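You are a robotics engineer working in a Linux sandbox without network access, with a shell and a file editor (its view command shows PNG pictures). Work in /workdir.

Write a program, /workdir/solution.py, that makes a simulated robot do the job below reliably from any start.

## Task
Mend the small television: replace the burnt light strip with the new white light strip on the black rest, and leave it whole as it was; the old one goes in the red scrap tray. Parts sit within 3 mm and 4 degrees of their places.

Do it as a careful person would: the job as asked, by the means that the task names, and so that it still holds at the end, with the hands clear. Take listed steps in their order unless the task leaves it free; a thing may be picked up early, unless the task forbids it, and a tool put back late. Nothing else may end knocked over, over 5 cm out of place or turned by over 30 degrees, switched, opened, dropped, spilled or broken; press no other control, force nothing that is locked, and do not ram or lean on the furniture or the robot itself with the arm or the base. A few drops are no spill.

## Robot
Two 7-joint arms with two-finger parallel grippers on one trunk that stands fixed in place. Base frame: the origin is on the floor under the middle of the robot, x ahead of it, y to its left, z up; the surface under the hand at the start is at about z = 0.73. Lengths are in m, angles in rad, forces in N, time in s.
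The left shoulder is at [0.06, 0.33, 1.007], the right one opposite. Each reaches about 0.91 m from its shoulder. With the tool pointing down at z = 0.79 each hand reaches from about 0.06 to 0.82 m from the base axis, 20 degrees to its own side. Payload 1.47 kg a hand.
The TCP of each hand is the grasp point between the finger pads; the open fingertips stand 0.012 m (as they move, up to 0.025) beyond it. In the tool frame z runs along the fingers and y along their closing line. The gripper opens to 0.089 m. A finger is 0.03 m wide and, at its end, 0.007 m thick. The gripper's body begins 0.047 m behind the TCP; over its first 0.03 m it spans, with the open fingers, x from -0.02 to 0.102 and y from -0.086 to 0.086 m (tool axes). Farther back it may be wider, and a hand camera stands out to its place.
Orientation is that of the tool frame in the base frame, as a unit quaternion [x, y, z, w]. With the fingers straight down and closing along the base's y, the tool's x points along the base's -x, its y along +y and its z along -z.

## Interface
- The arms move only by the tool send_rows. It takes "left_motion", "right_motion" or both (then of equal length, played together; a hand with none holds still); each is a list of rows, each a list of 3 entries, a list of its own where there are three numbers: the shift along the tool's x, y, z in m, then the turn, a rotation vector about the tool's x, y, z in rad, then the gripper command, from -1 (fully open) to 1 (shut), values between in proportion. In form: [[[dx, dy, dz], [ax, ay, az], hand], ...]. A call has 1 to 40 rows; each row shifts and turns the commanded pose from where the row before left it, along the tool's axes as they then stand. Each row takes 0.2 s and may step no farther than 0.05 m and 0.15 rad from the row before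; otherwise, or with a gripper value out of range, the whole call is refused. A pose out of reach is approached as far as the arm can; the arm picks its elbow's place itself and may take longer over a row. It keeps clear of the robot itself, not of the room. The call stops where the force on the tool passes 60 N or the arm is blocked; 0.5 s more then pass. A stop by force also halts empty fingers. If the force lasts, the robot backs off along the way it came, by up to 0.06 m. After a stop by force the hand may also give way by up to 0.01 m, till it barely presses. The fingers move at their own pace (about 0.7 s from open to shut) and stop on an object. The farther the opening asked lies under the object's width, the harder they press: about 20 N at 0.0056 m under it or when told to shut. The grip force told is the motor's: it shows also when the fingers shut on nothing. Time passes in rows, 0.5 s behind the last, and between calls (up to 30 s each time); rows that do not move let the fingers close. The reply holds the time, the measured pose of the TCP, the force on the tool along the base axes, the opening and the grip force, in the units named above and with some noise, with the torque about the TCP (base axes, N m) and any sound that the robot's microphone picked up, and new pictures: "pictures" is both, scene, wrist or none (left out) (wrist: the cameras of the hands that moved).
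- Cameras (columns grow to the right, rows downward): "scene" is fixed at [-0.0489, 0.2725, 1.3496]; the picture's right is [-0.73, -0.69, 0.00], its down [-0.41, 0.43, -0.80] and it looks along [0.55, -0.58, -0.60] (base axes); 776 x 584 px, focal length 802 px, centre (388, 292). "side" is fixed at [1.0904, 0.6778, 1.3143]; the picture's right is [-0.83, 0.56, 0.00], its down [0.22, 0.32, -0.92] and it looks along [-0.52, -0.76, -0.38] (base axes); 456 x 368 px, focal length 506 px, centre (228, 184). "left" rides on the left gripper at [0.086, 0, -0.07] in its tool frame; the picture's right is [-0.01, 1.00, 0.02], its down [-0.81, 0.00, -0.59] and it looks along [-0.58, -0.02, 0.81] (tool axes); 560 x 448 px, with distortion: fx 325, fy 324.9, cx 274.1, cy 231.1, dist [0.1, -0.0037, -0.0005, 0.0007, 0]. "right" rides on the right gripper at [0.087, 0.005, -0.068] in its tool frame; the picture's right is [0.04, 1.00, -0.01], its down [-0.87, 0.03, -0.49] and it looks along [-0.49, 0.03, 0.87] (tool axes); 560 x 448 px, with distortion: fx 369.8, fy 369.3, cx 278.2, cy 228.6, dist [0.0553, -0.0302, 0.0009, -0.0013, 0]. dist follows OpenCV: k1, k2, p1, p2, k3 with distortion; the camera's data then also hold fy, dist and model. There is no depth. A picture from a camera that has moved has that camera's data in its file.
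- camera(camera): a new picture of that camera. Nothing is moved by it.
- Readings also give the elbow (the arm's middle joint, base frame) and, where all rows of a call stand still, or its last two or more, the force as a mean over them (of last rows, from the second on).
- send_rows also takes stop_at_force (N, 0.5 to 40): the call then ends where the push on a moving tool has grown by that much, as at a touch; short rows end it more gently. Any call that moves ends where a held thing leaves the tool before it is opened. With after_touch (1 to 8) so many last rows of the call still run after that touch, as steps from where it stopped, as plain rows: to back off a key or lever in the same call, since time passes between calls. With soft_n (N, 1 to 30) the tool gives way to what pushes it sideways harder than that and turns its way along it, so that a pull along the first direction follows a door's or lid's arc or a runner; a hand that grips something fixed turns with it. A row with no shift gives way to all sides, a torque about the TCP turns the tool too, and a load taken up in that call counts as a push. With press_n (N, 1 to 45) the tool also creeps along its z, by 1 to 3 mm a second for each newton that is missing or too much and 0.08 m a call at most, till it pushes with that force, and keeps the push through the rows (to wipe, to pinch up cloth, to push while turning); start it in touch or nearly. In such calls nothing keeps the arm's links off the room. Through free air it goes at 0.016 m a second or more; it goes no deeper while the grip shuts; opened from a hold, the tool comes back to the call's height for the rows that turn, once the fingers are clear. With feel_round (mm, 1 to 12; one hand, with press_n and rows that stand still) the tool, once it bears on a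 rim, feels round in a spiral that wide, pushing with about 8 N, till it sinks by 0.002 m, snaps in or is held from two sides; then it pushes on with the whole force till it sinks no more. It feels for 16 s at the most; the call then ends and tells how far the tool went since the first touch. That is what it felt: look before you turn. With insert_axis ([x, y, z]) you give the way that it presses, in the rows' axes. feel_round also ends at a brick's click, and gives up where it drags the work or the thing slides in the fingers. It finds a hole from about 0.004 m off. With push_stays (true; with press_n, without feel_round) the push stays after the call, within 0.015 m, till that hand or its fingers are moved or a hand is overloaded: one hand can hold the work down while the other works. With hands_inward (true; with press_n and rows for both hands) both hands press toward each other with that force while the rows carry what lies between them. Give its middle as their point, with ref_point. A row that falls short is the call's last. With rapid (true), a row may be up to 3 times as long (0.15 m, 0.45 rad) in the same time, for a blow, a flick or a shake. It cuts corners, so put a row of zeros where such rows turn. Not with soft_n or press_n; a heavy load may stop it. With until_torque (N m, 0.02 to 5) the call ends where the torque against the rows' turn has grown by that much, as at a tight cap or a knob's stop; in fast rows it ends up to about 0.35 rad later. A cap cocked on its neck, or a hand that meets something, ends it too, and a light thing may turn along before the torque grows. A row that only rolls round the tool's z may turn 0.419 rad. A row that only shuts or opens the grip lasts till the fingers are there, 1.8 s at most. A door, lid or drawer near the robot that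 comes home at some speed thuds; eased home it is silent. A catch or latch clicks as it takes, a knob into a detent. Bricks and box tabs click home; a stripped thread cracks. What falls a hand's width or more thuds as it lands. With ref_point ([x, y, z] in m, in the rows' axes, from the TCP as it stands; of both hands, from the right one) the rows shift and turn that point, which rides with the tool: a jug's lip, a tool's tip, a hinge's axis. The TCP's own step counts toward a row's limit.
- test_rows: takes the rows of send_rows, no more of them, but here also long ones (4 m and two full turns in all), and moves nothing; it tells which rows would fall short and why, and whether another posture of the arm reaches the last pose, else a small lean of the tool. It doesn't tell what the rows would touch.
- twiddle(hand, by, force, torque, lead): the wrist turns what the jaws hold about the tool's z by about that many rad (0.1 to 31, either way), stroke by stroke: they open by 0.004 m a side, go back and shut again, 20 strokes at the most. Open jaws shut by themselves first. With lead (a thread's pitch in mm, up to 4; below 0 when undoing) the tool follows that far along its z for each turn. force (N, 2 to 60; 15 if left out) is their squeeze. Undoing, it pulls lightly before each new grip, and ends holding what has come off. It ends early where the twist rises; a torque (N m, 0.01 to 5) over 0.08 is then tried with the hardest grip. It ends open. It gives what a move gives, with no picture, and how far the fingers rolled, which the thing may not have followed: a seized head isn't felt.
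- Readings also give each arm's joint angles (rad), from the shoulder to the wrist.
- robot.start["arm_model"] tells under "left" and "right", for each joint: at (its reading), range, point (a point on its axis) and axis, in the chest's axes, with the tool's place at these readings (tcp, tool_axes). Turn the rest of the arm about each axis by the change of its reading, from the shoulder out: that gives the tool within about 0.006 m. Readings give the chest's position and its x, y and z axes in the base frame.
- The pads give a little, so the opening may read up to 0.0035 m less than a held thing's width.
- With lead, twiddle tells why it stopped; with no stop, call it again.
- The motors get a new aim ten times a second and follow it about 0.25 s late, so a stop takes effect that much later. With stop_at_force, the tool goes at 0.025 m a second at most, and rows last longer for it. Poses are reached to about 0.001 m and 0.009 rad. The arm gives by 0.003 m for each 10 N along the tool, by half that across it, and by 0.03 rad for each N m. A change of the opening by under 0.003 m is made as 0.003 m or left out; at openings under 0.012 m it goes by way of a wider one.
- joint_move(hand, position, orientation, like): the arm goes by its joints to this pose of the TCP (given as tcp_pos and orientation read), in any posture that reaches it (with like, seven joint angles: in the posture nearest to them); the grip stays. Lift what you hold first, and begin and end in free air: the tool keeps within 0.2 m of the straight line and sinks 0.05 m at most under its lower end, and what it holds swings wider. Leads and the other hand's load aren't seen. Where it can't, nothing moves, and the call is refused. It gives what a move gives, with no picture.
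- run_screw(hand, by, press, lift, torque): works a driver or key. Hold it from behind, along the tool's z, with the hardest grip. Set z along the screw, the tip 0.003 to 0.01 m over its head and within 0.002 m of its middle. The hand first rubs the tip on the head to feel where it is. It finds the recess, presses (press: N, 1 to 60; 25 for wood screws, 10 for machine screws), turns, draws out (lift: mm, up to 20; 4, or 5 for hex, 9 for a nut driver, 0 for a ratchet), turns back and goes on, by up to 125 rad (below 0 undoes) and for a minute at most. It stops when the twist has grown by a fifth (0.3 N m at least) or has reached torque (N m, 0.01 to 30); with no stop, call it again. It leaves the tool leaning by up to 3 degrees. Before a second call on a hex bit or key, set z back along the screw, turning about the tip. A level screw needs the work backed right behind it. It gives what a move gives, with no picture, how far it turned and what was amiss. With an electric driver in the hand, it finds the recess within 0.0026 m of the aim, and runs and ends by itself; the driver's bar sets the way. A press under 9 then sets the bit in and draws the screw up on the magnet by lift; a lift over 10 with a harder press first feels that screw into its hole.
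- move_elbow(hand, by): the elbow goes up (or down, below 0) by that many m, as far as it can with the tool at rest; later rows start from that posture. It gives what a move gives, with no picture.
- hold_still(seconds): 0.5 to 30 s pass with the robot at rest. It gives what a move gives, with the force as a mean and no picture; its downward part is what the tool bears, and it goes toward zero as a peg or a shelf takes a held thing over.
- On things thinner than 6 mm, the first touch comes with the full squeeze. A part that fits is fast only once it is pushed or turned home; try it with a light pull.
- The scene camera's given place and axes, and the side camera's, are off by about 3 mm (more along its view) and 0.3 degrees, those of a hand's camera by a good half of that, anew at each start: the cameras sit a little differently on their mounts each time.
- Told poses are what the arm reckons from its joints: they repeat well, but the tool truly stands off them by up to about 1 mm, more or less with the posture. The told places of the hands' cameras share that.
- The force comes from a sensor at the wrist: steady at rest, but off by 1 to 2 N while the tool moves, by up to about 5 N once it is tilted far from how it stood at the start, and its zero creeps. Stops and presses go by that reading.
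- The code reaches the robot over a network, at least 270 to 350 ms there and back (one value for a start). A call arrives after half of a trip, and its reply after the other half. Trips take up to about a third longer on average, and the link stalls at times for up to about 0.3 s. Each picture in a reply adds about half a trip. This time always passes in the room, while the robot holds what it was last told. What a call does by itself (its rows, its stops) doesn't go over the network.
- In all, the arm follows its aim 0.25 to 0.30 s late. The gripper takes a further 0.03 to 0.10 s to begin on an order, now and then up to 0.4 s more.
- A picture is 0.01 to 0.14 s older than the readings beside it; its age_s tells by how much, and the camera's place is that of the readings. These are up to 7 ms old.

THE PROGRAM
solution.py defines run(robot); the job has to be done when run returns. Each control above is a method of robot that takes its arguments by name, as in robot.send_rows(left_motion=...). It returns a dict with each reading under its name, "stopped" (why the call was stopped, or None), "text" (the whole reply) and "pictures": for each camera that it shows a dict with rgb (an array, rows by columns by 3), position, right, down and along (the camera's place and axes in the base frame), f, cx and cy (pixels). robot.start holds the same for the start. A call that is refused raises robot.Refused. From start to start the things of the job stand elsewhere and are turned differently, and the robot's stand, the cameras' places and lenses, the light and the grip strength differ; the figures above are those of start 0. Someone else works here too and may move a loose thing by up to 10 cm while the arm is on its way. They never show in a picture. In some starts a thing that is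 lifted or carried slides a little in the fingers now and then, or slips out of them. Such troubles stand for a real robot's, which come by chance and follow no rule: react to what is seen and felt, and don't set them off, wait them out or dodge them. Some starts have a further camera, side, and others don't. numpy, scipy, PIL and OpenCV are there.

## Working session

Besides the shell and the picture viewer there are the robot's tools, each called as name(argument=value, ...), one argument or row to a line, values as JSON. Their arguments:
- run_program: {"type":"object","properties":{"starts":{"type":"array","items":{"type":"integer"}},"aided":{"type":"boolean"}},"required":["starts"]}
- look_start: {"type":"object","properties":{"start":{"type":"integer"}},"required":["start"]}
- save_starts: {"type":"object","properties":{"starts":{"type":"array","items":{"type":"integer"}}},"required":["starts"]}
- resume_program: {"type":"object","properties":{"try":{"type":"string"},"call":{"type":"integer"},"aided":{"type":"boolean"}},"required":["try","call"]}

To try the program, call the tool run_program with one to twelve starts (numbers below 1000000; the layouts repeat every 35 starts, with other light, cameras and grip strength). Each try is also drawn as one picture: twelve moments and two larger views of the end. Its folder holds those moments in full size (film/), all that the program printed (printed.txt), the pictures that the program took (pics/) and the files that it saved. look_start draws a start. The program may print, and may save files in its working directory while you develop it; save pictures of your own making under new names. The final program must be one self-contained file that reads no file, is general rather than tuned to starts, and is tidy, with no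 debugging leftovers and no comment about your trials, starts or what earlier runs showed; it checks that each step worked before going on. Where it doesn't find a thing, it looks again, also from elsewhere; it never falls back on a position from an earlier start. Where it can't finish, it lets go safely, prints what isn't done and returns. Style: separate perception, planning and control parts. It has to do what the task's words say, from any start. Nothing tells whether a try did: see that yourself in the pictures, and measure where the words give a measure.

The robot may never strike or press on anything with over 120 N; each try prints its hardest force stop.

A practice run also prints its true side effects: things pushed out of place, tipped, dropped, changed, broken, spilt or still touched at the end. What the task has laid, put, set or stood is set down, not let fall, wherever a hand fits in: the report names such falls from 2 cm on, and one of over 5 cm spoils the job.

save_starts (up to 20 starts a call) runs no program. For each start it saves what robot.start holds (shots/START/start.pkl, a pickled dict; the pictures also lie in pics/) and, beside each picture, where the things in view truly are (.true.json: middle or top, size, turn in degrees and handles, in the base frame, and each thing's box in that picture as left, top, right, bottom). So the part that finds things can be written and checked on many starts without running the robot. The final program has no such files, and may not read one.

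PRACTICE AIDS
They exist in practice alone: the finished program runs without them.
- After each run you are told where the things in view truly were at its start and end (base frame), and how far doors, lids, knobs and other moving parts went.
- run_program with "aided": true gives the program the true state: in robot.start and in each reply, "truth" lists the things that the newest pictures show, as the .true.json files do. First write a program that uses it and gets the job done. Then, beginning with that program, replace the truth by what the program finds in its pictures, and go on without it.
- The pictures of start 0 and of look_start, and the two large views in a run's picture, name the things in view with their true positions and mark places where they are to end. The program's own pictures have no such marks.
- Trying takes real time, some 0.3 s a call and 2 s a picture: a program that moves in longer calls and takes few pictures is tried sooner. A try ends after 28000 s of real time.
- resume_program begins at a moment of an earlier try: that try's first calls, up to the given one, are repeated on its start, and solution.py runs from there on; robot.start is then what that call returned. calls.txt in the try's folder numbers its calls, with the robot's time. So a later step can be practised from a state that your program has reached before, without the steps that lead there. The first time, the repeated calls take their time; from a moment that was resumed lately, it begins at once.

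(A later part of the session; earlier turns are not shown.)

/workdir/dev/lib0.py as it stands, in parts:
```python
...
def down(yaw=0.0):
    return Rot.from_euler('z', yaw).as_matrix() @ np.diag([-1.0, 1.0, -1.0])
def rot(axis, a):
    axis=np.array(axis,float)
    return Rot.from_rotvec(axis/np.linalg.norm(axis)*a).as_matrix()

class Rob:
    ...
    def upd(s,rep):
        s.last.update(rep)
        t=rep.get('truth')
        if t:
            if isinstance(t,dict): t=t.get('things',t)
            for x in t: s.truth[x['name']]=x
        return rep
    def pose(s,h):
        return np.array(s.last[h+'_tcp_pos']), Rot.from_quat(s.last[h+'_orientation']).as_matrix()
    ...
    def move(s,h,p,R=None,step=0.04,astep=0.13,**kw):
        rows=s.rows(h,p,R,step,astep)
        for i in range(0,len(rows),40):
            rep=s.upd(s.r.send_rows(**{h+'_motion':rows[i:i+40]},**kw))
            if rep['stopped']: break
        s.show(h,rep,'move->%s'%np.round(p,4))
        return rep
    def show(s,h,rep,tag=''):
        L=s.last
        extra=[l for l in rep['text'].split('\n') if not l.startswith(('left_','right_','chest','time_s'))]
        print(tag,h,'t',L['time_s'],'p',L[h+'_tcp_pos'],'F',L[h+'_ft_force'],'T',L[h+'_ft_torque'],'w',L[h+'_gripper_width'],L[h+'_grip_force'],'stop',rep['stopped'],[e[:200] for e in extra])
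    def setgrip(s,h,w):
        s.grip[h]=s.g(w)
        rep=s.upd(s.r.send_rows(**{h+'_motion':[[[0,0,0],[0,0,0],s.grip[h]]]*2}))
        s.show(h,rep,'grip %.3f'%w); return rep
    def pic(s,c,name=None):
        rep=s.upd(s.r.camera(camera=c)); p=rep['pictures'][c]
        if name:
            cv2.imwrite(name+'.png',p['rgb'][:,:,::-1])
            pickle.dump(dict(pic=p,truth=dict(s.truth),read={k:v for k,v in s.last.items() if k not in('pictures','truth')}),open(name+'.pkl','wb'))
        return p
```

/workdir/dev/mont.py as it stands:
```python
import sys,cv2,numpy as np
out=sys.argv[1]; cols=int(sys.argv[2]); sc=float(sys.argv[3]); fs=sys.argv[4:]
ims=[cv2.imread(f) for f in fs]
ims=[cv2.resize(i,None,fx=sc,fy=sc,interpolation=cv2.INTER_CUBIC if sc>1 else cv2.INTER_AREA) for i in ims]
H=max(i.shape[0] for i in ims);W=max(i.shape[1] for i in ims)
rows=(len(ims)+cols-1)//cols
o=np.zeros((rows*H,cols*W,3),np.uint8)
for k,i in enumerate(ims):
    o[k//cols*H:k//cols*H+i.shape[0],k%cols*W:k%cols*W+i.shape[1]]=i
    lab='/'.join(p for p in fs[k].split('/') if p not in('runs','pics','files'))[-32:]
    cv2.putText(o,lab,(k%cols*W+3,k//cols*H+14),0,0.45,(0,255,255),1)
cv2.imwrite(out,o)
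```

View /workdir/pics/a.png

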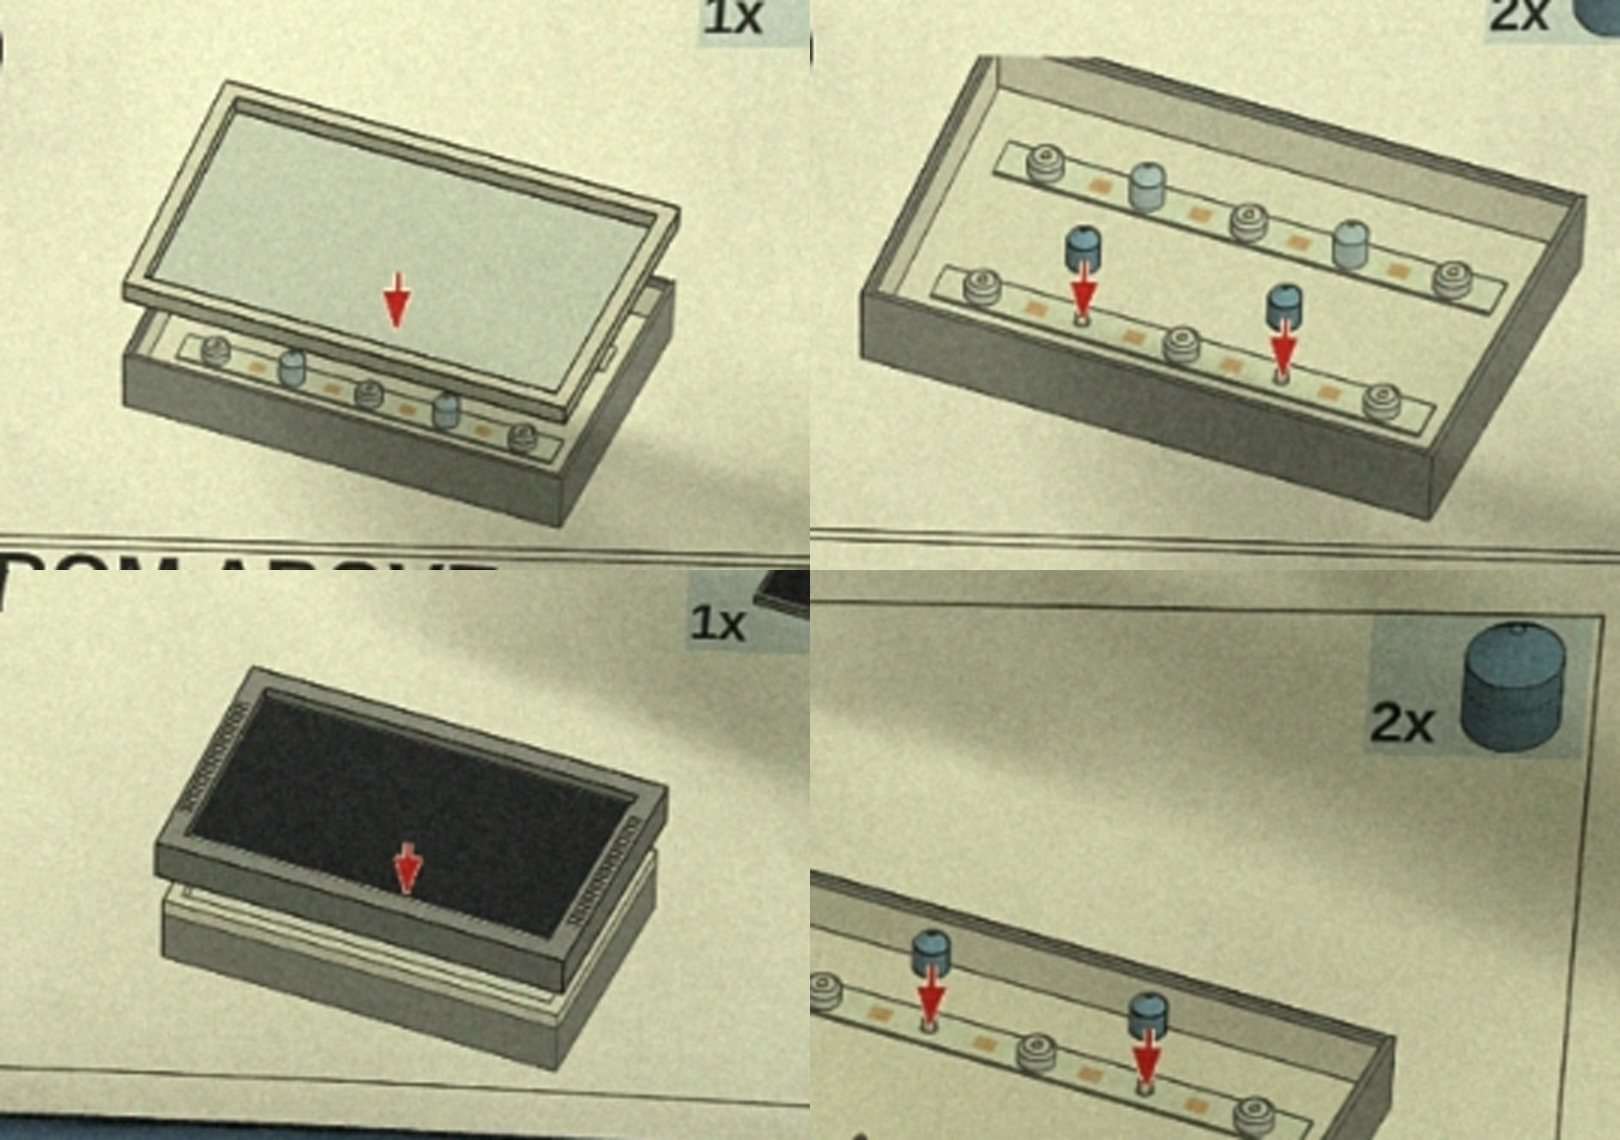

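```bash
cd /workdir; sed -i "s/extra=\[l for l in rep\['text'\].split('\\\\n') if not l.startswith(('left_','right_','chest','time_s'))\]/extra=[l for l in rep['text'].split('\\\\n') if not l.startswith(('left_','right_','chest','time_s')) and 'joints allow' not in l]/" dev/lib0.py; grep -n extra= dev/lib0.py
cat dev/lib0.py > solution.py; cat >> solution.py <<'E'

def run(robot):
    r=Rob(robot)
    h='right'
    r.move('left',[0.35,0.35,1.05])
    tv=r.truth['small television case']; c=np.array(tv['centre']); yaw=np.radians(tv['yaw']+90)
    Rz=rot([0,0,1],yaw); R=down(yaw+np.pi/2)
    r.move(h,[0.52,-0.42,0.80],R)
    for w in (0.089,0.06,0.045,0.035,0.025,0.015,0.0):
        r.setgrip(h,w)
        r.move(h,[0.52,-0.42,0.76],R)
        rep=r.move(h,[0.52,-0.42,0.73],R,step=0.001,stop_at_force=3)
        r.show(h,r.upd(robot.hold_still(seconds=0.5)),'HOLD')
        r.move(h,[0.52,-0.42,0.762],R)
        r.pic(h,'fing%03d'%(w*1000))
    r.move(h,[0.52,-0.42,0.85],R)
    p=c+Rz@[-0.076,0,0]; 
    r.move(h,[p[0],p[1],0.85],R)
    r.setgrip(h,0.035)
    r.pic(h,'above')
    r.move(h,[p[0],p[1],0.82],R)
    r.pic(h,'above2')
    r.move(h,[p[0],p[1],0.79],R,step=0.001,stop_at_force=3)
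    r.show(h,r.upd(robot.hold_still(seconds=0.5)),'HOLD')
    q,_=r.pose(h)
    r.move(h,q+[0,0,0.002],R)
    r.setgrip(h,0)
    r.pic(h,'grip')
    for i in range(14):
        r.show(h,r.upd(robot.send_rows(right_motion=[[[0,0,-0.001 if i<8 else -0.002],[0,0,0],1]]+[[[0,0,0],[0,0,0],1]]*2)),'up')
    r.pic(h,'up1'); r.pic('scene','up1s');print(r.truth)
    q,_=r.pose(h)
    r.move(h,q+[0,0,0.03],R,step=0.003)
    r.pic(h,'up2'); r.pic('scene','up2s');r.pic('side','up2d');print(r.truth)
E
```

```text
46:        extra=[l for l in rep['text'].split('\n') if not l.startswith(('left_','right_','chest','time_s')) and 'joints allow' not in l]
```

run_program(
  starts=[0],
  aided=true,
)

```text
start 0: the program ran to its end; ended at 110 s after 75 calls; force stops 0; side effects: bl screen is still touched; picture: runs/004_start0/film.png
truly, at the start (base frame, m): small television case middle [0.565, -0.144, 0.748], turned -106.0 degrees; white light strip middle [0.427, -0.045, 0.747], turned -119.0 degrees; silver-framed screen middle [0.565, -0.144, 0.776], turned -106.0 degrees; scrap top [0.356, -0.425, 0.733], turned -92.0 degrees; red scrap tray middle [0.356, -0.425, 0.74], turned -92.0 degrees; black rest middle [0.427, -0.045, 0.736], turned -119.0 degrees; backlight leaflet middle [0.813, -0.287, 0.855], turned -84.0 degrees
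truly, at the end (base frame, m): small television case middle [0.548, -0.139, 0.773], turned -106.0 degrees; white light strip middle [0.427, -0.045, 0.747], turned -119.0 degrees; silver-framed screen middle [0.557, -0.142, 0.799], turned -106.0 degrees; scrap top [0.356, -0.425, 0.733], turned -92.0 degrees; black rest middle [0.427, -0.045, 0.736], turned -119.0 degrees; red scrap tray middle [0.356, -0.425, 0.74], turned -92.0 degrees; backlight leaflet middle [0.813, -0.287, 0.855], turned -84.0 degrees
3.2 p [0.4928, -0.1235, 0.8258] F [1.6, -0.2, -11.6] T [0.11, 0.29, 0.05] w 0.0141 20.0 stop None []
{'small television case': {'name': 'small television case', 'centre': [0.56, -0.143, 0.757], 'size': [0.256, 0.159, 0.038], 'yaw': -106.0, 'tilt': 6, 'foot_top_z': [0.729, 0.784]}, 'white light strip': {'name': 'white light strip', 'centre': [0.427, -0.045, 0.747], 'size': [0.218, 0.018, 0.009], 'yaw': -119.0, 'tilt': 0, 'foot_top_z': [0.742, 0.752]}, 'silver-framed screen': {'name': 'silver-framed screen', 'centre': [0.563, -0.144, 0.784], 'size': [0.263, 0.166, 0.029], 'yaw': -106.0, 'tilt': 6, 'foot_top_z': [0.761, 0.808]}, 'scrap': {'name': 'scrap', 'top': [0.356, -0.425, 0.733], 'size': [0.252, 0.064], 'yaw': -92.0}, 'red scrap tray': {'name': 'red scrap tray', 'centre': [0.356, -0.425, 0.74], 'size': [0.258, 0.069, 0.022], 'yaw': -92.0, 'tilt': 0, 'foot_top_z': [0.729, 0.751]}, 'black rest': {'name': 'black rest', 'centre': [0.427, -0.045, 0.736], 'size': [0.176, 0.037, 0.013], 'yaw': -119.0, 'tilt': 0, 'foot_top_z': [0.729, 0.742]}, 'backlight leaflet': {'name': 'backlight leaflet', 'centre': [0.813, -0.287, 0.855], 'size': [0.398, 0.182, 0.251], 'yaw': -84.0, 'tilt': 0, 'foot_top_z': [0.729, 0.981]}}
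move->[ 0.4928 -0.1235  0.8558] right t 108.2 p [0.4917, -0.123, 0.8591] F [-2.0, -0.1, -6.2] T [-0.03, -0.04, -0.02] w 0.0143 19.9 stop None []
{'small television case': {'name': 'small television case', 'centre': [0.548, -0.139, 0.773], 'size': [0.256, 0.159, 0.038], 'yaw': -106.0, 'tilt': 19, 'foot_top_z': [0.729, 0.817]}, 'white light strip': {'name': 'white light strip', 'centre': [0.427, -0.045, 0.747], 'size': [0.218, 0.018, 0.009], 'yaw': -119.0, 'tilt': 0, 'foot_top_z': [0.742, 0.752]}, 'silver-framed screen': {'name': 'silver-framed screen', 'centre': [0.557, -0.142, 0.799], 'size': [0.263, 0.166, 0.029], 'yaw': -106.0, 'tilt': 19, 'foot_top_z': [0.758, 0.84]}, 'scrap': {'name': 'scrap', 'top': [0.356, -0.425, 0.733], 'size': [0.252, 0.064], 'yaw': -92.0}, 'red scrap tray': {'name': 'red scrap tray', 'centre': [0.356, -0.425, 0.74], 'size': [0.258, 0.069, 0.022], 'yaw': -92.0, 'tilt': 0, 'foot_top_z': [0.729, 0.751]}, 'black rest': {'name': 'black rest', 'centre': [0.427, -0.045, 0.736], 'size': [0.176, 0.037, 0.013], 'yaw': -119.0, 'tilt': 0, 'foot_top_z': [0.729, 0.742]}, 'backlight leaflet': {'name': 'backlight leaflet', 'centre': [0.813, -0.287, 0.855], 'size': [0.398, 0.182, 0.251], 'yaw': -84.0, 'tilt': 0, 'foot_top_z': [0.729, 0.981]}}
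```

```bash
cd /workdir; grep -E "^(HOLD|up|grip)" runs/004_start0/printed.txt | cut -c1-150; grep -v "stop None" runs/004_start0/printed.txt | grep stop | head -2 | cut -c1-400; python3 dev/mont.py pics/b.png 3 0.9 runs/004_start0/{above2,grip,up1,up2,fing000,up2d}.png
```

```text
grip 0.089 right t 6.7 p [0.5194, -0.4195, 0.7998] F [-0.2, -0.1, -0.2] T [0.01, -0.03, 0.01] w 0.0889 0.1 stop None []
HOLD right t 14.0 p [0.5204, -0.42, 0.7424] F [-0.1, 0.1, 0.4] T [-0.02, -0.01, 0.0] w 0.0889 0.1 stop None []
grip 0.060 right t 17.5 p [0.5198, -0.4201, 0.762] F [-0.4, 0.0, 0.0] T [0.01, -0.07, 0.0] w 0.0601 0.1 stop None []
HOLD right t 23.0 p [0.52, -0.4202, 0.751] F [-0.1, 0.2, 0.5] T [0.0, 0.0, 0.0] w 0.0601 0.1 stop None []
grip 0.045 right t 26.1 p [0.5199, -0.42, 0.7619] F [0.0, -0.1, 0.2] T [0.02, -0.01, 0.0] w 0.0449 0.0 stop None []
HOLD right t 31.3 p [0.5204, -0.4199, 0.7537] F [-0.3, 0.0, 0.4] T [-0.01, -0.04, 0.0] w 0.0449 0.1 stop None []
grip 0.035 right t 34.5 p [0.5196, -0.4205, 0.762] F [-0.3, 0.2, 0.0] T [-0.03, -0.05, 0.0] w 0.0348 0.0 stop None []
HOLD right t 39.4 p [0.5202, -0.4204, 0.7545] F [0.0, 0.3, 0.5] T [-0.02, 0.0, 0.0] w 0.0348 0.0 stop None []
grip 0.025 right t 42.6 p [0.5194, -0.4196, 0.7619] F [0.0, 0.0, 0.2] T [-0.01, -0.01, 0.0] w 0.0249 0.0 stop None []
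HOLD right t 47.4 p [0.5207, -0.4198, 0.7553] F [-0.1, 0.1, 1.3] T [0.0, -0.02, 0.0] w 0.0249 0.0 stop None []
grip 0.015 right t 50.5 p [0.5195, -0.42, 0.7621] F [-0.2, -0.1, 0.2] T [0.01, -0.04, 0.0] w 0.0147 0.2 stop None []
HOLD right t 55.0 p [0.5203, -0.4201, 0.755] F [0.1, 0.1, 0.6] T [0.0, -0.05, 0.0] w 0.0147 0.3 stop None []
grip 0.000 right t 58.2 p [0.52, -0.4201, 0.7616] F [0.0, 0.3, 0.2] T [-0.05, 0.0, 0.0] w 0.0 16.4 stop None []
HOLD right t 63.2 p [0.5195, -0.4198, 0.7544] F [-0.6, 0.5, 1.8] T [0.0, 0.04, -0.01] w 0.0 16.2 stop None []
grip 0.035 right t 70.5 p [0.4919, -0.1236, 0.8507] F [-0.2, 0.2, 0.1] T [-0.03, -0.03, 0.0] w 0.0348 0.1 stop None []
HOLD right t 78.2 p [0.4924, -0.1227, 0.8067] F [-0.3, 0.0, 0.7] T [0.0, -0.03, 0.01] w 0.0348 0.0 stop None []
grip 0.000 right t 80.8 p [0.4921, -0.1228, 0.8088] F [-0.7, 0.4, 0.0] T [-0.28, 0.08, -0.21] w 0.0136 20.0 stop None []
up right t 83.7 p [0.4919, -0.1231, 0.8088] F [1.1, 0.5, -0.1] T [0.05, 0.03, -0.22] w 0.0136 19.5 stop None []
up right t 85.1 p [0.4921, -0.1228, 0.8093] F [-1.7, -1.4, -2.1] T [0.58, -0.11, -0.06] w 0.0136 20.5 stop None []
up right t 86.6 p [0.4922, -0.1229, 0.8094] F [0.2, -0.1, -3.2] T [0.12, 0.07, -0.14] w 0.0136 19.4 stop None []
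up right t 88.2 p [0.492, -0.1232, 0.8106] F [-1.2, -1.2, -3.3] T [0.0, 0.18, -0.03] w 0.0136 20.0 stop None []
up right t 89.7 p [0.4924, -0.1234, 0.8113] F [0.9, -0.4, -10.1] T [-0.01, 0.21, -0.03] w 0.0136 20.0 stop None []
up right t 91.2 p [0.4925, -0.123, 0.812] F [-0.4, -1.1, -10.0] T [0.11, 0.25, -0.06] w 0.0136 19.8 stop None []
up right t 92.7 p [0.4924, -0.1233, 0.8131] F [1.1, -0.3, -10.2] T [0.04, 0.2, -0.02] w 0.0136 20.0 stop None []
up right t 94.2 p [0.4925, -0.1233, 0.8141] F [-0.3, -1.0, -10.2] T [0.06, 0.29, 0.02] w 0.0136 19.6 stop None []
up right t 95.7 p [0.4926, -0.1233, 0.8157] F [1.1, -0.4, -10.8] T [-0.11, 0.24, 0.05] w 0.0136 20.4 stop None []
up right t 97.2 p [0.4928, -0.1234, 0.8173] F [0.3, -1.7, -10.7] T [0.1, 0.26, -0.12] w 0.0136 19.9 stop None []
up right t 98.7 p [0.4922, -0.1232, 0.8194] F [1.6, -0.7, -11.4] T [0.18, 0.27, -0.01] w 0.0136 20.1 stop None []
up right t 100.2 p [0.492, -0.1235, 0.822] F [-0.3, -1.6, -10.7] T [0.08, 0.35, 0.02] w 0.0141 20.0 stop None []
up right t 101.7 p [0.4927, -0.1228, 0.8238] F [0.3, -1.0, -10.7] T [0.04, 0.31, 0.05] w 0.0141 20.0 stop None []
up right t 103.2 p [0.4928, -0.1235, 0.8258] F [1.6, -0.2, -11.6] T [0.11, 0.29, 0.05] w 0.0141 20.0 stop None []
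move->[ 0.52 -0.42  0.73] right t 12.7 p [0.5203, -0.42, 0.7424] F [-0.2, -0.1, 0.5] T [0.0, -0.02, 0.0] w 0.0889 0.1 stop stopped in row 20 (right hand): the force on the tool changed by as much as was asked; the commanded pose now lies on the row's line, as far along as the tool got ["stopped in row 20 (right hand): the force on the tool changed by as much as was asked; the commanded pose now li
move->[ 0.52 -0.42  0.73] right t 21.6 p [0.52, -0.4202, 0.751] F [0.0, -0.1, 0.8] T [0.04, 0.02, 0.0] w 0.0601 0.6 stop stopped in row 11 (right hand): the force on the tool changed by as much as was asked; the commanded pose now lies on the row's line, as far along as the tool got ["stopped in row 11 (right hand): the force on the tool changed by as much as was asked; the commanded pose now lies
```

View /workdir/pics/b.png

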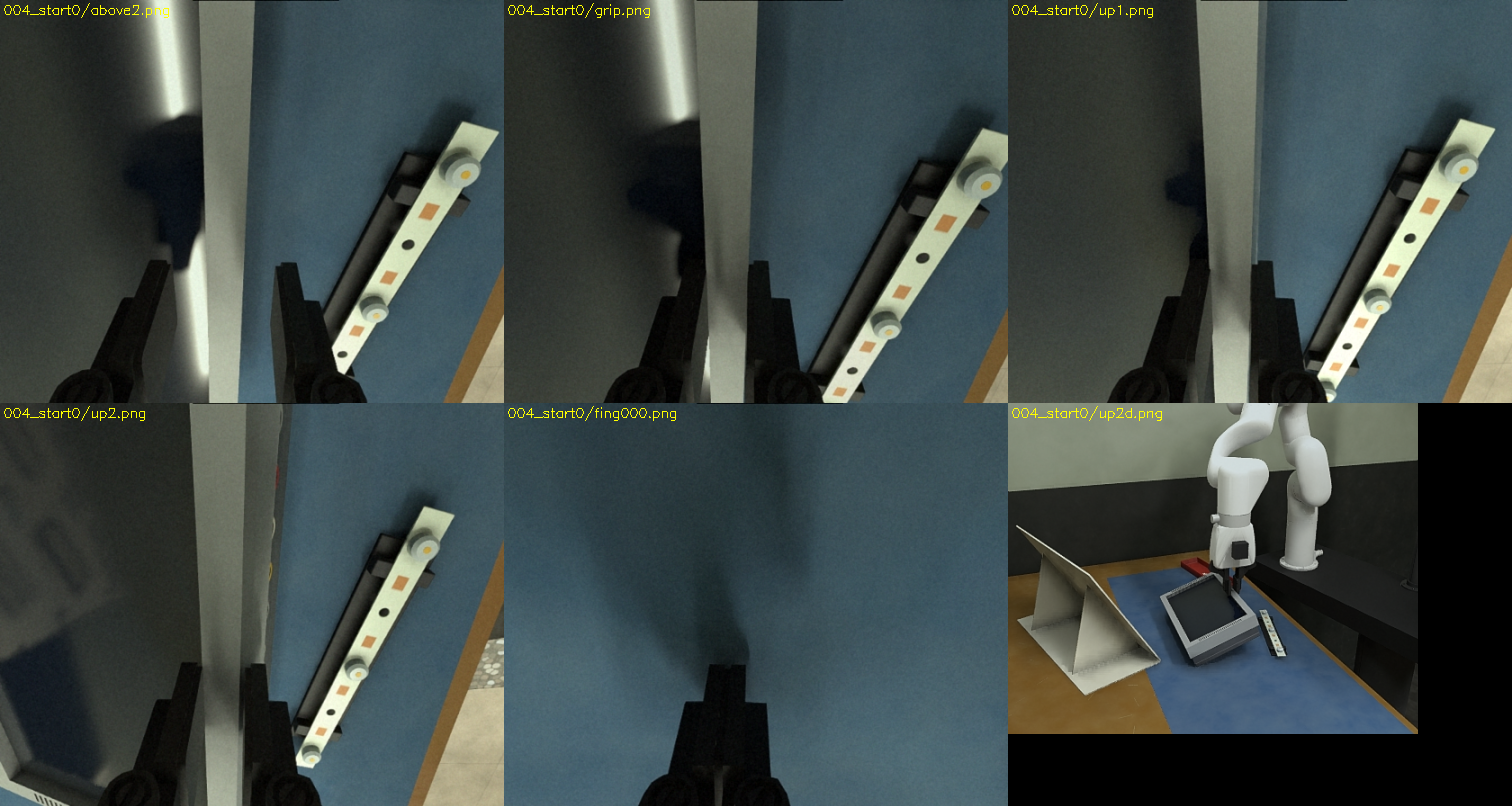

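```bash
cd /workdir
cat > dev/kin0.py <<'E'

def skew_rot(axis, a):
    x,y,z=axis; K=np.array([[0,-z,y],[z,0,-x],[-y,x,0]])
    return np.eye(3)+np.sin(a)*K+(1-np.cos(a))*K@K
class Kin:
    def __init__(s,start,h):
        m=start['arm_model'][h]; A=np.array(start['chest axes']).T; o=np.array(start['chest position'])
        s.at=np.array(m['at']); s.rng=np.array(m['range']); s.pt=np.array(m['point'])@A.T+o
        s.ax=np.array(m['axis'])@A.T; s.ax/=np.linalg.norm(s.ax,axis=1)[:,None]
        s.tcp=A@m['tcp']+o; s.R=Rot.from_matrix(A@np.array(m['tool_axes']).T).as_matrix()
        s.sign=np.sign(s.ax[0][2])
    def fk(s,q):
        R=np.eye(3);t=np.zeros(3);P=[];A=[]
        for i in range(7):
            P.append(R@s.pt[i]+t);A.append(R@s.ax[i])
            Ri=skew_rot(s.ax[i],q[i]-s.at[i]); t=t+R@(s.pt[i]-Ri@s.pt[i]); R=R@Ri
        return R@s.tcp+t,R@s.R,np.array(P),np.array(A)
    def ik(s,p,R):
        d=p-0.25*R[:,2]-s.pt[0]; az=np.arctan2(d[1],d[0]); yaw=np.arctan2(-R[0,1],R[1,1])
        q7=(az-yaw)%(2*np.pi)-np.pi
        q=np.array([s.sign*az,0.5,0,1.7,0,1.0,s.sign*q7]); free=[0,1,3,4,5,6]
        for it in range(40):
            pp,RR,P,A=s.fk(q)
            e=np.r_[p-pp,0.3*Rot.from_matrix(R@RR.T).as_rotvec()]
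            if np.linalg.norm(e)<1e-4:
                q[6]=(q[6]+np.pi)%(2*np.pi)-np.pi
                return q
            J=np.vstack([np.cross(A,pp-P).T,0.3*A.T])[:,free]
            dq=np.linalg.solve(J.T@J+1e-5*np.eye(6),J.T@e)
            q[free]+=dq*min(1,0.4/np.abs(dq).max()); q[3]=min(q[3],2.65)
        return None
def jm(r,h,p,R):
    k=Kin(r.r.start if 'arm_model' in r.r.start else START,h); p=np.array(p,float); q=k.ik(p,R)
    rep=r.upd(r.r.joint_move(hand=h,position=p.tolist(),orientation=Rot.from_matrix(R).as_quat().tolist(),like=q.tolist()))
    r.show(h,rep,'jm->%s'%np.round(p,4)); print('    like',q.round(2),'got',r.last[h+'_joint angles'])
    return rep
E
cat dev/lib0.py dev/kin0.py > dev/t.py; cat >> dev/t.py <<'E'
st=pickle.load(open('shots/0/start.pkl','rb'))
import time
for h in('left','right'):
    k=Kin(st,h); print(k.fk(np.zeros(7))[0],k.fk(np.zeros(7))[2].round(4), Rot.from_matrix(k.R).as_quat(),st[h+'_orientation'])
    for x in (0.3,0.5,0.7,0.75,0.77,0.78):
        t=time.time();q=k.ik(np.array([x,k.pt[0][1],0.76]),down(1.5)); print(x,None if q is None else q.round(2),round(time.time()-t,4))
E
python3 dev/t.py
cat dev/lib0.py dev/kin0.py > solution.py; cat >> solution.py <<'E'

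def both(r,d,n=1,still=0,**kw):
    m={}
    for h in('left','right'):
        _,R=r.pose(h); m[h+'_motion']=[[(R.T@np.array(d)/n).tolist(),[0,0,0],r.grip[h]]]*n+[[[0,0,0],[0,0,0],r.grip[h]]]*still
    rep=r.upd(r.r.send_rows(**m,**kw)); L=r.last
    extra=[l[:200] for l in rep['text'].split('\n') if not l.startswith(('left_','right_','chest','time_s')) and 'joints allow' not in l]
    print('BOTH z',L['left_tcp_pos'][2],L['right_tcp_pos'][2],'F',L['left_ft_force'],L['right_ft_force'],'sum %.1f'%(L['left_ft_force'][2]+L['right_ft_force'][2]),L['left_gripper_width'],L['right_gripper_width'],L['left_grip_force'],extra)
def run(robot):
    r=Rob(robot)
    tv=r.truth['silver-framed screen']; c=np.array(tv['centre']); yaw=np.radians(tv['yaw']+90); top=tv['foot_top_z'][1]; c[2]=top
    Rz=rot([0,0,1],yaw); R=down(yaw+np.pi)
    for h,sg in(('left',1),('right',-1)):
        r.setgrip(h,0.035)
    for h,sg in(('left',1),('right',-1)):
        p=c+Rz@[0,sg*(tv['size'][0]/2-0.007),0.08]
        jm(r,h,p,R)
        r.move(h,p+[0,0,-0.052],R)
        r.show(h,r.upd(robot.hold_still(seconds=0.5)),'HOLD')
        r.move(h,p+[0,0,-0.07],R,step=0.001,stop_at_force=3)
        q,_=r.pose(h)
        r.move(h,q+[0,0,0.0015],R)
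        r.setgrip(h,0)
    for i in range(14):
        both(r,[0,0,0.0006],1,3)
    both(r,[0,0,0.005],3,3)
    r.pic('scene','up1s');print(r.truth['silver-framed screen'],r.truth['small television case'])
E
```

```text
[-0.04107817  0.3300564   1.88926164] [[ 0.0599  0.3301  1.0069]
 [ 0.0599  0.3301  1.0069]
 [ 0.0599  0.3301  1.2999]
 [ 0.1124  0.3301  1.2999]
 [ 0.0349  0.3301  1.6424]
 [ 0.0349  0.3301  1.6424]
 [-0.0411  0.3301  1.7395]] [1.04999710e-03 9.99999079e-01 4.99998618e-04 6.99998065e-04] [0.001, 1.0, 0.001, 0.001]
0.3 None 0.0087
0.5 [-0.    0.29  0.    2.36 -0.    0.49 -1.64] 0.0011
0.7 [-0.    0.83  0.    1.44 -0.    0.88 -1.64] 0.0009
0.75 [-0.    1.04  0.    1.06 -0.    1.05 -1.64] 0.0009
0.77 [-0.    1.16  0.    0.83 -0.    1.15 -1.64] 0.001
0.78 [-0.    1.26  0.    0.64 -0.    1.24 -1.64] 0.0012
[-0.04111445 -0.32988286  1.8891525 ] [[ 0.0599 -0.3299  1.0069]
 [ 0.0599 -0.3299  1.0069]
 [ 0.0599 -0.3299  1.3   ]
 [ 0.1124 -0.3299  1.2999]
 [ 0.0349 -0.33    1.6423]
 [ 0.0349 -0.33    1.6423]
 [-0.0411 -0.3299  1.7394]] [ 1.09998889e-03  9.99996634e-01 -1.22731252e-17  2.34997627e-03] [0.001, 1.0, 0.0, 0.003]
0.3 None 0.0086
0.5 [-0.    0.29  0.    2.36 -0.    0.49  1.64] 0.001
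0.7 [-0.    0.83  0.    1.44 -0.    0.88  1.64] 0.0008
0.75 [-0.    1.04  0.    1.06 -0.    1.05  1.64] 0.0008
0.77 [-0.    1.16  0.    0.83 -0.    1.15  1.64] 0.0011
0.78 [-0.    1.26  0.    0.64 -0.    1.24  1.64] 0.0012
```

run_program(
  starts=[0],
  aided=true,
)

```text
start 0: the program ran to its end; ended at 57 s after 30 calls; force stops 0; side effects: bl screen is still touched; picture: runs/005_start0/film.png
truly, at the start (base frame, m): small television case middle [0.565, -0.144, 0.748], turned -106.0 degrees; white light strip middle [0.427, -0.045, 0.747], turned -119.0 degrees; silver-framed screen middle [0.565, -0.144, 0.776], turned -106.0 degrees; scrap top [0.356, -0.425, 0.733], turned -92.0 degrees; red scrap tray middle [0.356, -0.425, 0.74], turned -92.0 degrees; black rest middle [0.427, -0.045, 0.736], turned -119.0 degrees; backlight leaflet middle [0.813, -0.287, 0.855], turned -84.0 degrees
truly, at the end (base frame, m): small television case middle [0.564, -0.144, 0.76], turned -106.0 degrees; white light strip middle [0.427, -0.045, 0.747], turned -119.0 degrees; silver-framed screen middle [0.564, -0.144, 0.787], turned -106.0 degrees; scrap top [0.356, -0.425, 0.733], turned -92.0 degrees; black rest middle [0.427, -0.045, 0.736], turned -119.0 degrees; red scrap tray middle [0.356, -0.425, 0.74], turned -92.0 degrees; backlight leaflet middle [0.813, -0.287, 0.855], turned -84.0 degrees
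ne []
HOLD right t 23.1 p [0.5299, -0.264, 0.8177] F [-0.2, -0.1, 0.2] T [0.02, -0.03, 0.0] w 0.0348 0.0 stop None []
move->[ 0.5307 -0.2637  0.8   ] right t 26.8 p [0.53, -0.2635, 0.807] F [-0.4, -0.3, 0.8] T [0.02, -0.02, 0.0] w 0.0348 0.2 stop stopped in row 14 (right hand): the force on the tool changed by as much as was asked; the commanded pose now lies on the row's line, as far along as the tool got ["stopped in row 14 (right hand): the force on the tool changed by as much as was asked; the commanded pose now lies on the row's line, as far along as the tool got"]
move->[ 0.53   -0.2635  0.8085] right t 27.9 p [0.5302, -0.2636, 0.8081] F [0.0, -0.1, 0.2] T [0.01, -0.01, 0.0] w 0.0348 0.1 stop None []
grip 0.000 right t 29.6 p [0.5302, -0.2638, 0.8081] F [0.9, -1.0, 0.3] T [-0.01, 0.11, -0.18] w 0.0136 19.8 stop None []
BOTH z 0.8071 0.8081 F [-1.4, 1.4, -0.2] [0.9, -0.5, 0.0] sum -0.2 0.0136 0.0136 20.2 []
BOTH z 0.8071 0.8082 F [-0.9, 0.4, -0.9] [1.4, 0.0, -1.7] sum -2.6 0.0136 0.0136 20.1 []
BOTH z 0.8071 0.8086 F [-0.2, -0.6, -2.2] [0.2, 0.4, -5.0] sum -7.2 0.0136 0.0136 20.1 []
BOTH z 0.8075 0.8087 F [-0.4, -0.5, -4.9] [0.3, 0.4, -3.5] sum -8.4 0.0136 0.0136 19.9 []
BOTH z 0.8079 0.8091 F [-0.2, -0.3, -4.9] [0.3, 0.5, -3.9] sum -8.8 0.0136 0.0136 20.2 []
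BOTH z 0.809 0.8106 F [-0.6, -0.2, -7.3] [0.5, 0.2, -8.0] sum -15.3 0.0136 0.0136 19.9 []
BOTH z 0.8092 0.8107 F [-0.7, -0.2, -7.7] [0.4, 0.1, -7.9] sum -15.6 0.0136 0.0136 20.1 []
BOTH z 0.8095 0.8113 F [-0.6, 0.0, -7.6] [0.6, -0.6, -8.0] sum -15.6 0.0136 0.0136 19.8 []
BOTH z 0.8109 0.8119 F [-0.7, -0.3, -8.2] [0.4, 0.2, -7.7] sum -15.9 0.0136 0.0136 19.6 []
BOTH z 0.811 0.8122 F [-0.7, -0.3, -8.0] [0.2, 0.0, -7.9] sum -15.9 0.0136 0.0136 19.7 []
BOTH z 0.8118 0.8135 F [-0.6, -0.4, -8.1] [0.3, 0.4, -7.6] sum -15.7 0.0136 0.0136 19.5 []
BOTH z 0.8121 0.8136 F [-0.6, -0.2, -7.9] [0.6, 0.4, -8.0] sum -15.9 0.0136 0.0136 20.0 []
BOTH z 0.8127 0.8142 F [-0.7, 0.5, -7.7] [0.3, -0.5, -7.9] sum -15.6 0.0136 0.0136 20.1 []
BOTH z 0.813 0.8146 F [-0.9, -0.3, -7.8] [0.4, 0.3, -7.8] sum -15.6 0.0136 0.0136 20.2 []
BOTH z 0.8188 0.8198 F [-0.7, -0.1, -8.2] [0.5, 0.2, -7.7] sum -15.9 0.0136 0.0136 20.1 []
{'name': 'silver-framed screen', 'centre': [0.564, -0.144, 0.787], 'size': [0.263, 0.166, 0.029], 'yaw': -106.0, 'tilt': 0, 'foot_top_z': [0.773, 0.802]} {'name': 'small television case', 'centre': [0.564, -0.144, 0.76], 'size': [0.256, 0.159, 0.038], 'yaw': -106.0, 'tilt': 0, 'foot_top_z': [0.741, 0.779]}
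```

```bash
cd /workdir; grep -E "jm|like" runs/005_start0/printed.txt | cut -c1-200
sed -i "s/'stop',rep\['stopped'\],\[e\[:200\] for e in extra\]/[e[:170] for e in extra]/" dev/lib0.py
cat dev/lib0.py dev/kin0.py > solution.py; cat >> solution.py <<'E'

def both(r,dl,dr,n=1,still=0,**kw):
    m={}
    for h,d in(('left',dl),('right',dr)):
        _,R=r.pose(h); m[h+'_motion']=[[(R.T@np.array(d)/n).tolist(),[0,0,0],r.grip[h]]]*n+[[[0,0,0],[0,0,0],r.grip[h]]]*still
    rep=r.upd(r.r.send_rows(**m,**kw)); L=r.last
    extra=[l[:200] for l in rep['text'].split('\n') if not l.startswith(('left_','right_','chest','time_s')) and 'joints allow' not in l]
    print('BOTH',L['left_tcp_pos'],L['right_tcp_pos'],'F',L['left_ft_force'],L['right_ft_force'],L['right_gripper_width'],extra)
def run(robot):
    r=Rob(robot)
    tv=r.truth['silver-framed screen']; c=np.array(tv['centre']); yaw=np.radians(tv['yaw']+90); top=tv['foot_top_z'][1]; c[2]=top
    case=r.truth['small television case']; zt=case['foot_top_z'][0]
    Rz=rot([0,0,1],yaw); R=down(yaw+np.pi/2)
    h='right'
    r.setgrip(h,0.035)
    R2=Rz@rot([0,1,0],-np.radians(35))@down(-np.pi/2)
    cp=c+Rz@[-case['size'][1]/2-0.008,0.06,0]; cp[2]=zt+0.018
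    p2=cp-R2@[0,-0.0445,0.0125]
    jm(r,'left',p2+Rz@[-0.01,0.1,0.10],R2)
    p=c+Rz@[-(tv['size'][1]/2-0.007),-0.01,0.08]
    jm(r,h,p,R)
    r.move(h,p+[0,0,-0.052],R)
    r.move(h,p+[0,0,-0.07],R,step=0.001,stop_at_force=3)
    q,_=r.pose(h)
    r.move(h,q+[0,0,0.0015],R)
    r.setgrip(h,0)
    r.move('left',p2+Rz@[0,0,0.05],R2)
    r.move('left',p2,R2,step=0.01)
    r.pic('scene','s0');r.pic('side','d0');r.pic('left','l0')
    for i in range(14):
        both(r,Rz@[0.0015,0,0],[0,0,0],1,2)
        if (Rz.T@r.last['left_ft_force'])[0]<-20: break
    for i in range(16):
        both(r,Rz@[0.0003,0,-0.0005],[0,0,0.001],1,2)
    r.pic('scene','s1');r.pic('side','d1');r.pic('left','l1');print(r.truth['silver-framed screen'],r.truth['small television case'])
E
```

```text
jm->[ 0.5993 -0.0243  0.87  ] left t 7.3 p [0.5991, -0.024, 0.8698] F [0.4, -0.2, 0.0] T [0.04, 0.07, 0.0] w 0.0348 0.1 stop None []
    like [ 0.58  0.69  0.    1.33 -0.    1.11  0.3 ] got [0.576, 0.696, 0.007, 1.33, -0.005, 1.119, 0.304]
jm->[ 0.5307 -0.2637  0.87  ] right t 20.5 p [0.5311, -0.2637, 0.8702] F [-0.1, -0.2, 0.3] T [0.02, -0.02, 0.0] w 0.0348 0.1 stop None []
    like [ 0.14  0.14  0.    2.16 -0.    0.83  0.42] got [0.068, 0.143, 0.073, 2.164, -0.012, 0.833, 0.424]
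```

run_program(
  starts=[0],
  aided=true,
)

```text
start 0: the program ran to its end; ended at 71 s after 45 calls; force stops 0; side effects: bl pan is still touched; bl screen is still touched; picture: runs/006_start0/film.png
truly, at the start (base frame, m): small television case middle [0.565, -0.144, 0.748], turned -106.0 degrees; white light strip middle [0.427, -0.045, 0.747], turned -119.0 degrees; silver-framed screen middle [0.565, -0.144, 0.776], turned -106.0 degrees; scrap top [0.356, -0.425, 0.733], turned -92.0 degrees; red scrap tray middle [0.356, -0.425, 0.74], turned -92.0 degrees; black rest middle [0.427, -0.045, 0.736], turned -119.0 degrees; backlight leaflet middle [0.813, -0.287, 0.855], turned -84.0 degrees
truly, at the end (base frame, m): small television case middle [0.575, -0.157, 0.748], turned -108.0 degrees; white light strip middle [0.427, -0.045, 0.747], turned -119.0 degrees; silver-framed screen middle [0.566, -0.153, 0.786], turned -108.0 degrees; scrap top [0.356, -0.425, 0.733], turned -92.0 degrees; black rest middle [0.427, -0.045, 0.736], turned -119.0 degrees; red scrap tray middle [0.356, -0.425, 0.74], turned -92.0 degrees; backlight leaflet middle [0.813, -0.287, 0.855], turned -84.0 degrees
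.1389, 0.8077] F [-5.7, 14.0, 0.8] [3.6, -9.3, 0.0] 0.0136 []
BOTH [0.5374, -0.0738, 0.7796] [0.493, -0.1393, 0.8077] F [-5.6, 13.3, 0.4] [4.3, -9.6, 0.0] 0.0136 []
BOTH [0.5383, -0.0739, 0.7793] [0.4936, -0.1393, 0.8079] F [-6.2, 13.5, 0.5] [5.1, -10.2, 0.0] 0.0136 []
BOTH [0.5395, -0.0747, 0.779] [0.4941, -0.1401, 0.8079] F [-7.5, 13.7, 1.3] [5.0, -10.8, 0.1] 0.0136 []
BOTH [0.5401, -0.075, 0.7791] [0.4946, -0.1404, 0.8079] F [-8.3, 14.3, 0.6] [7.2, -10.5, 0.3] 0.0136 []
BOTH [0.5401, -0.0753, 0.7791] [0.4945, -0.1407, 0.8079] F [-8.9, 14.3, 2.0] [9.2, -10.7, -0.1] 0.0136 []
BOTH [0.5404, -0.0761, 0.7788] [0.4945, -0.1411, 0.8075] F [-9.7, 13.2, 2.2] [10.5, -10.0, -2.7] 0.0136 []
BOTH [0.5405, -0.0762, 0.7786] [0.4946, -0.1412, 0.8075] F [-10.5, 14.6, 3.9] [10.1, -10.3, -3.9] 0.0136 []
BOTH [0.5409, -0.0765, 0.7786] [0.4942, -0.1416, 0.8106] F [-8.5, 13.7, 4.0] [7.5, -11.4, -3.2] 0.0136 ['heard: pop']
BOTH [0.5411, -0.0767, 0.7787] [0.4942, -0.1417, 0.8111] F [-9.6, 14.8, 4.8] [8.7, -10.9, -4.9] 0.0136 []
BOTH [0.5413, -0.0768, 0.7786] [0.4938, -0.1413, 0.8122] F [-10.9, 14.1, 6.5] [9.2, -10.6, -5.5] 0.0136 []
BOTH [0.5414, -0.0768, 0.7785] [0.4938, -0.1413, 0.8127] F [-10.8, 14.5, 7.0] [8.1, -11.4, -5.9] 0.0136 []
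BOTH [0.5414, -0.077, 0.7776] [0.4941, -0.1419, 0.8135] F [-11.7, 15.7, 8.2] [9.8, -10.4, -6.3] 0.0136 []
BOTH [0.5416, -0.077, 0.7778] [0.4942, -0.1416, 0.8141] F [-11.3, 15.4, 8.3] [8.2, -10.9, -6.2] 0.0136 []
BOTH [0.5419, -0.0775, 0.7773] [0.4946, -0.142, 0.8162] F [-11.2, 15.0, 8.6] [9.9, -10.2, -6.6] 0.0136 []
BOTH [0.5419, -0.0774, 0.777] [0.4945, -0.1419, 0.8168] F [-11.3, 13.8, 8.5] [10.4, -10.2, -7.2] 0.0136 []
BOTH [0.542, -0.0778, 0.7757] [0.4938, -0.141, 0.819] F [-11.4, 14.2, 7.4] [7.2, -10.4, -3.9] 0.0136 []
BOTH [0.5421, -0.0778, 0.7758] [0.4935, -0.1409, 0.8195] F [-11.2, 14.2, 7.5] [7.9, -10.0, -4.9] 0.0136 []
BOTH [0.5447, -0.0786, 0.7737] [0.4915, -0.1405, 0.8205] F [-7.3, 11.8, 4.4] [2.7, -10.6, -3.1] 0.0136 []
BOTH [0.5447, -0.0786, 0.7737] [0.4916, -0.1405, 0.8204] F [-7.5, 11.7, 4.5] [2.6, -10.5, -3.3] 0.0136 []
BOTH [0.5448, -0.0786, 0.7738] [0.4916, -0.1404, 0.8206] F [-8.8, 12.6, 6.4] [3.8, -10.1, -5.2] 0.0136 []
{'name': 'silver-framed screen', 'centre': [0.566, -0.153, 0.786], 'size': [0.263, 0.166, 0.029], 'yaw': -108.0, 'tilt': 2, 'foot_top_z': [0.767, 0.804]} {'name': 'small television case', 'centre': [0.575, -0.157, 0.748], 'size': [0.256, 0.159, 0.038], 'yaw': -108.0, 'tilt': 0, 'foot_top_z': [0.729, 0.767]}
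```

```bash
cd /workdir; sed -n 2,20p runs/006_start0/printed.txt | cut -c1-260;python3 dev/mont.py pics/b.png 3 0.8 runs/006_start0/{s0,d0,l0,s1,d1,l1}.png
```

```text
jm->[0.5435 0.0286 0.8828] left t 8.5 p [0.5436, 0.0282, 0.883] F [0.3, 1.2, -0.1] T [-0.16, 0.03, -0.08] w 0.0889 0.1 []
    like [ 0.5   0.21  0.    2.24 -0.97  0.16  2.72] got [0.536, 0.211, -0.031, 2.241, -0.965, 0.154, 2.721]
jm->[ 0.4892 -0.1327  0.87  ] right t 11.2 p [0.4898, -0.1325, 0.8697] F [-0.3, -0.3, 0.3] T [0.06, -0.05, 0.01] w 0.0348 0.1 []
    like [ 0.43  0.13  0.    2.18 -0.    0.83  2.28] got [0.438, 0.134, -0.007, 2.178, 0.0, 0.827, 2.283]
move->[ 0.4892 -0.1327  0.818 ] right t 12.6 p [0.488, -0.1327, 0.8185] F [0.0, -0.1, 0.1] T [0.02, -0.01, 0.0] w 0.0348 0.0 []
move->[ 0.4892 -0.1327  0.8   ] right t 16.5 p [0.4899, -0.1328, 0.8068] F [-0.3, 0.0, 0.8] T [0.0, 0.0, 0.01] w 0.0348 0.2 ["stopped in row 15 (right hand): the force on the tool changed by as much as was asked; the commanded pose now lies on the row's line, 
move->[ 0.4899 -0.1328  0.8083] right t 17.6 p [0.4899, -0.1328, 0.8077] F [0.0, -0.2, 0.2] T [0.04, 0.0, 0.0] w 0.0348 0.1 []
grip 0.000 right t 19.3 p [0.4896, -0.1327, 0.8077] F [-0.8, 0.3, 0.4] T [-0.15, 0.19, -0.14] w 0.0136 20.2 []
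move->[ 0.5256 -0.0703  0.8328] left t 20.8 p [0.5288, -0.0647, 0.8339] F [0.6, 12.1, 3.8] T [-1.19, 0.26, -0.6] w 0.0889 0.0 []
move->[ 0.5256 -0.0703  0.7828] left t 22.9 p [0.5245, -0.0703, 0.7832] F [-0.4, 10.7, 4.2] T [-1.22, 0.24, -0.69] w 0.0889 0.1 []
BOTH [0.5254, -0.0707, 0.7828] [0.4907, -0.1377, 0.808] F [-1.3, 11.8, 3.5] [-2.0, -8.8, 1.2] 0.0136 []
BOTH [0.5265, -0.0713, 0.7824] [0.4908, -0.1378, 0.808] F [-2.4, 12.0, 3.0] [-1.8, -9.0, 0.9] 0.0136 []
BOTH [0.5271, -0.0712, 0.7822] [0.4909, -0.1378, 0.808] F [-2.3, 12.0, 3.1] [-1.6, -8.9, 1.2] 0.0136 []
BOTH [0.5284, -0.0719, 0.7812] [0.491, -0.1378, 0.808] F [-2.8, 12.3, 2.0] [-1.3, -9.0, 1.2] 0.0136 []
BOTH [0.5305, -0.0719, 0.7811] [0.4912, -0.138, 0.8079] F [-2.9, 12.3, 1.7] [-0.4, -9.2, 0.6] 0.0136 []
BOTH [0.531, -0.0723, 0.7807] [0.4913, -0.138, 0.8079] F [-3.6, 12.9, 1.9] [-0.3, -9.2, 0.6] 0.0136 []
BOTH [0.5325, -0.0724, 0.7802] [0.4917, -0.1382, 0.8078] F [-3.5, 13.4, 1.9] [0.9, -9.1, 0.1] 0.0136 []
BOTH [0.5341, -0.0729, 0.7805] [0.4922, -0.1384, 0.8076] F [-4.8, 13.0, 0.8] [1.9, -9.0, 0.1] 0.0136 []
BOTH [0.5349, -0.0732, 0.7803] [0.4925, -0.1385, 0.8076] F [-4.9, 14.0, 1.3] [2.9, -9.1, 0.1] 0.0136 []
```

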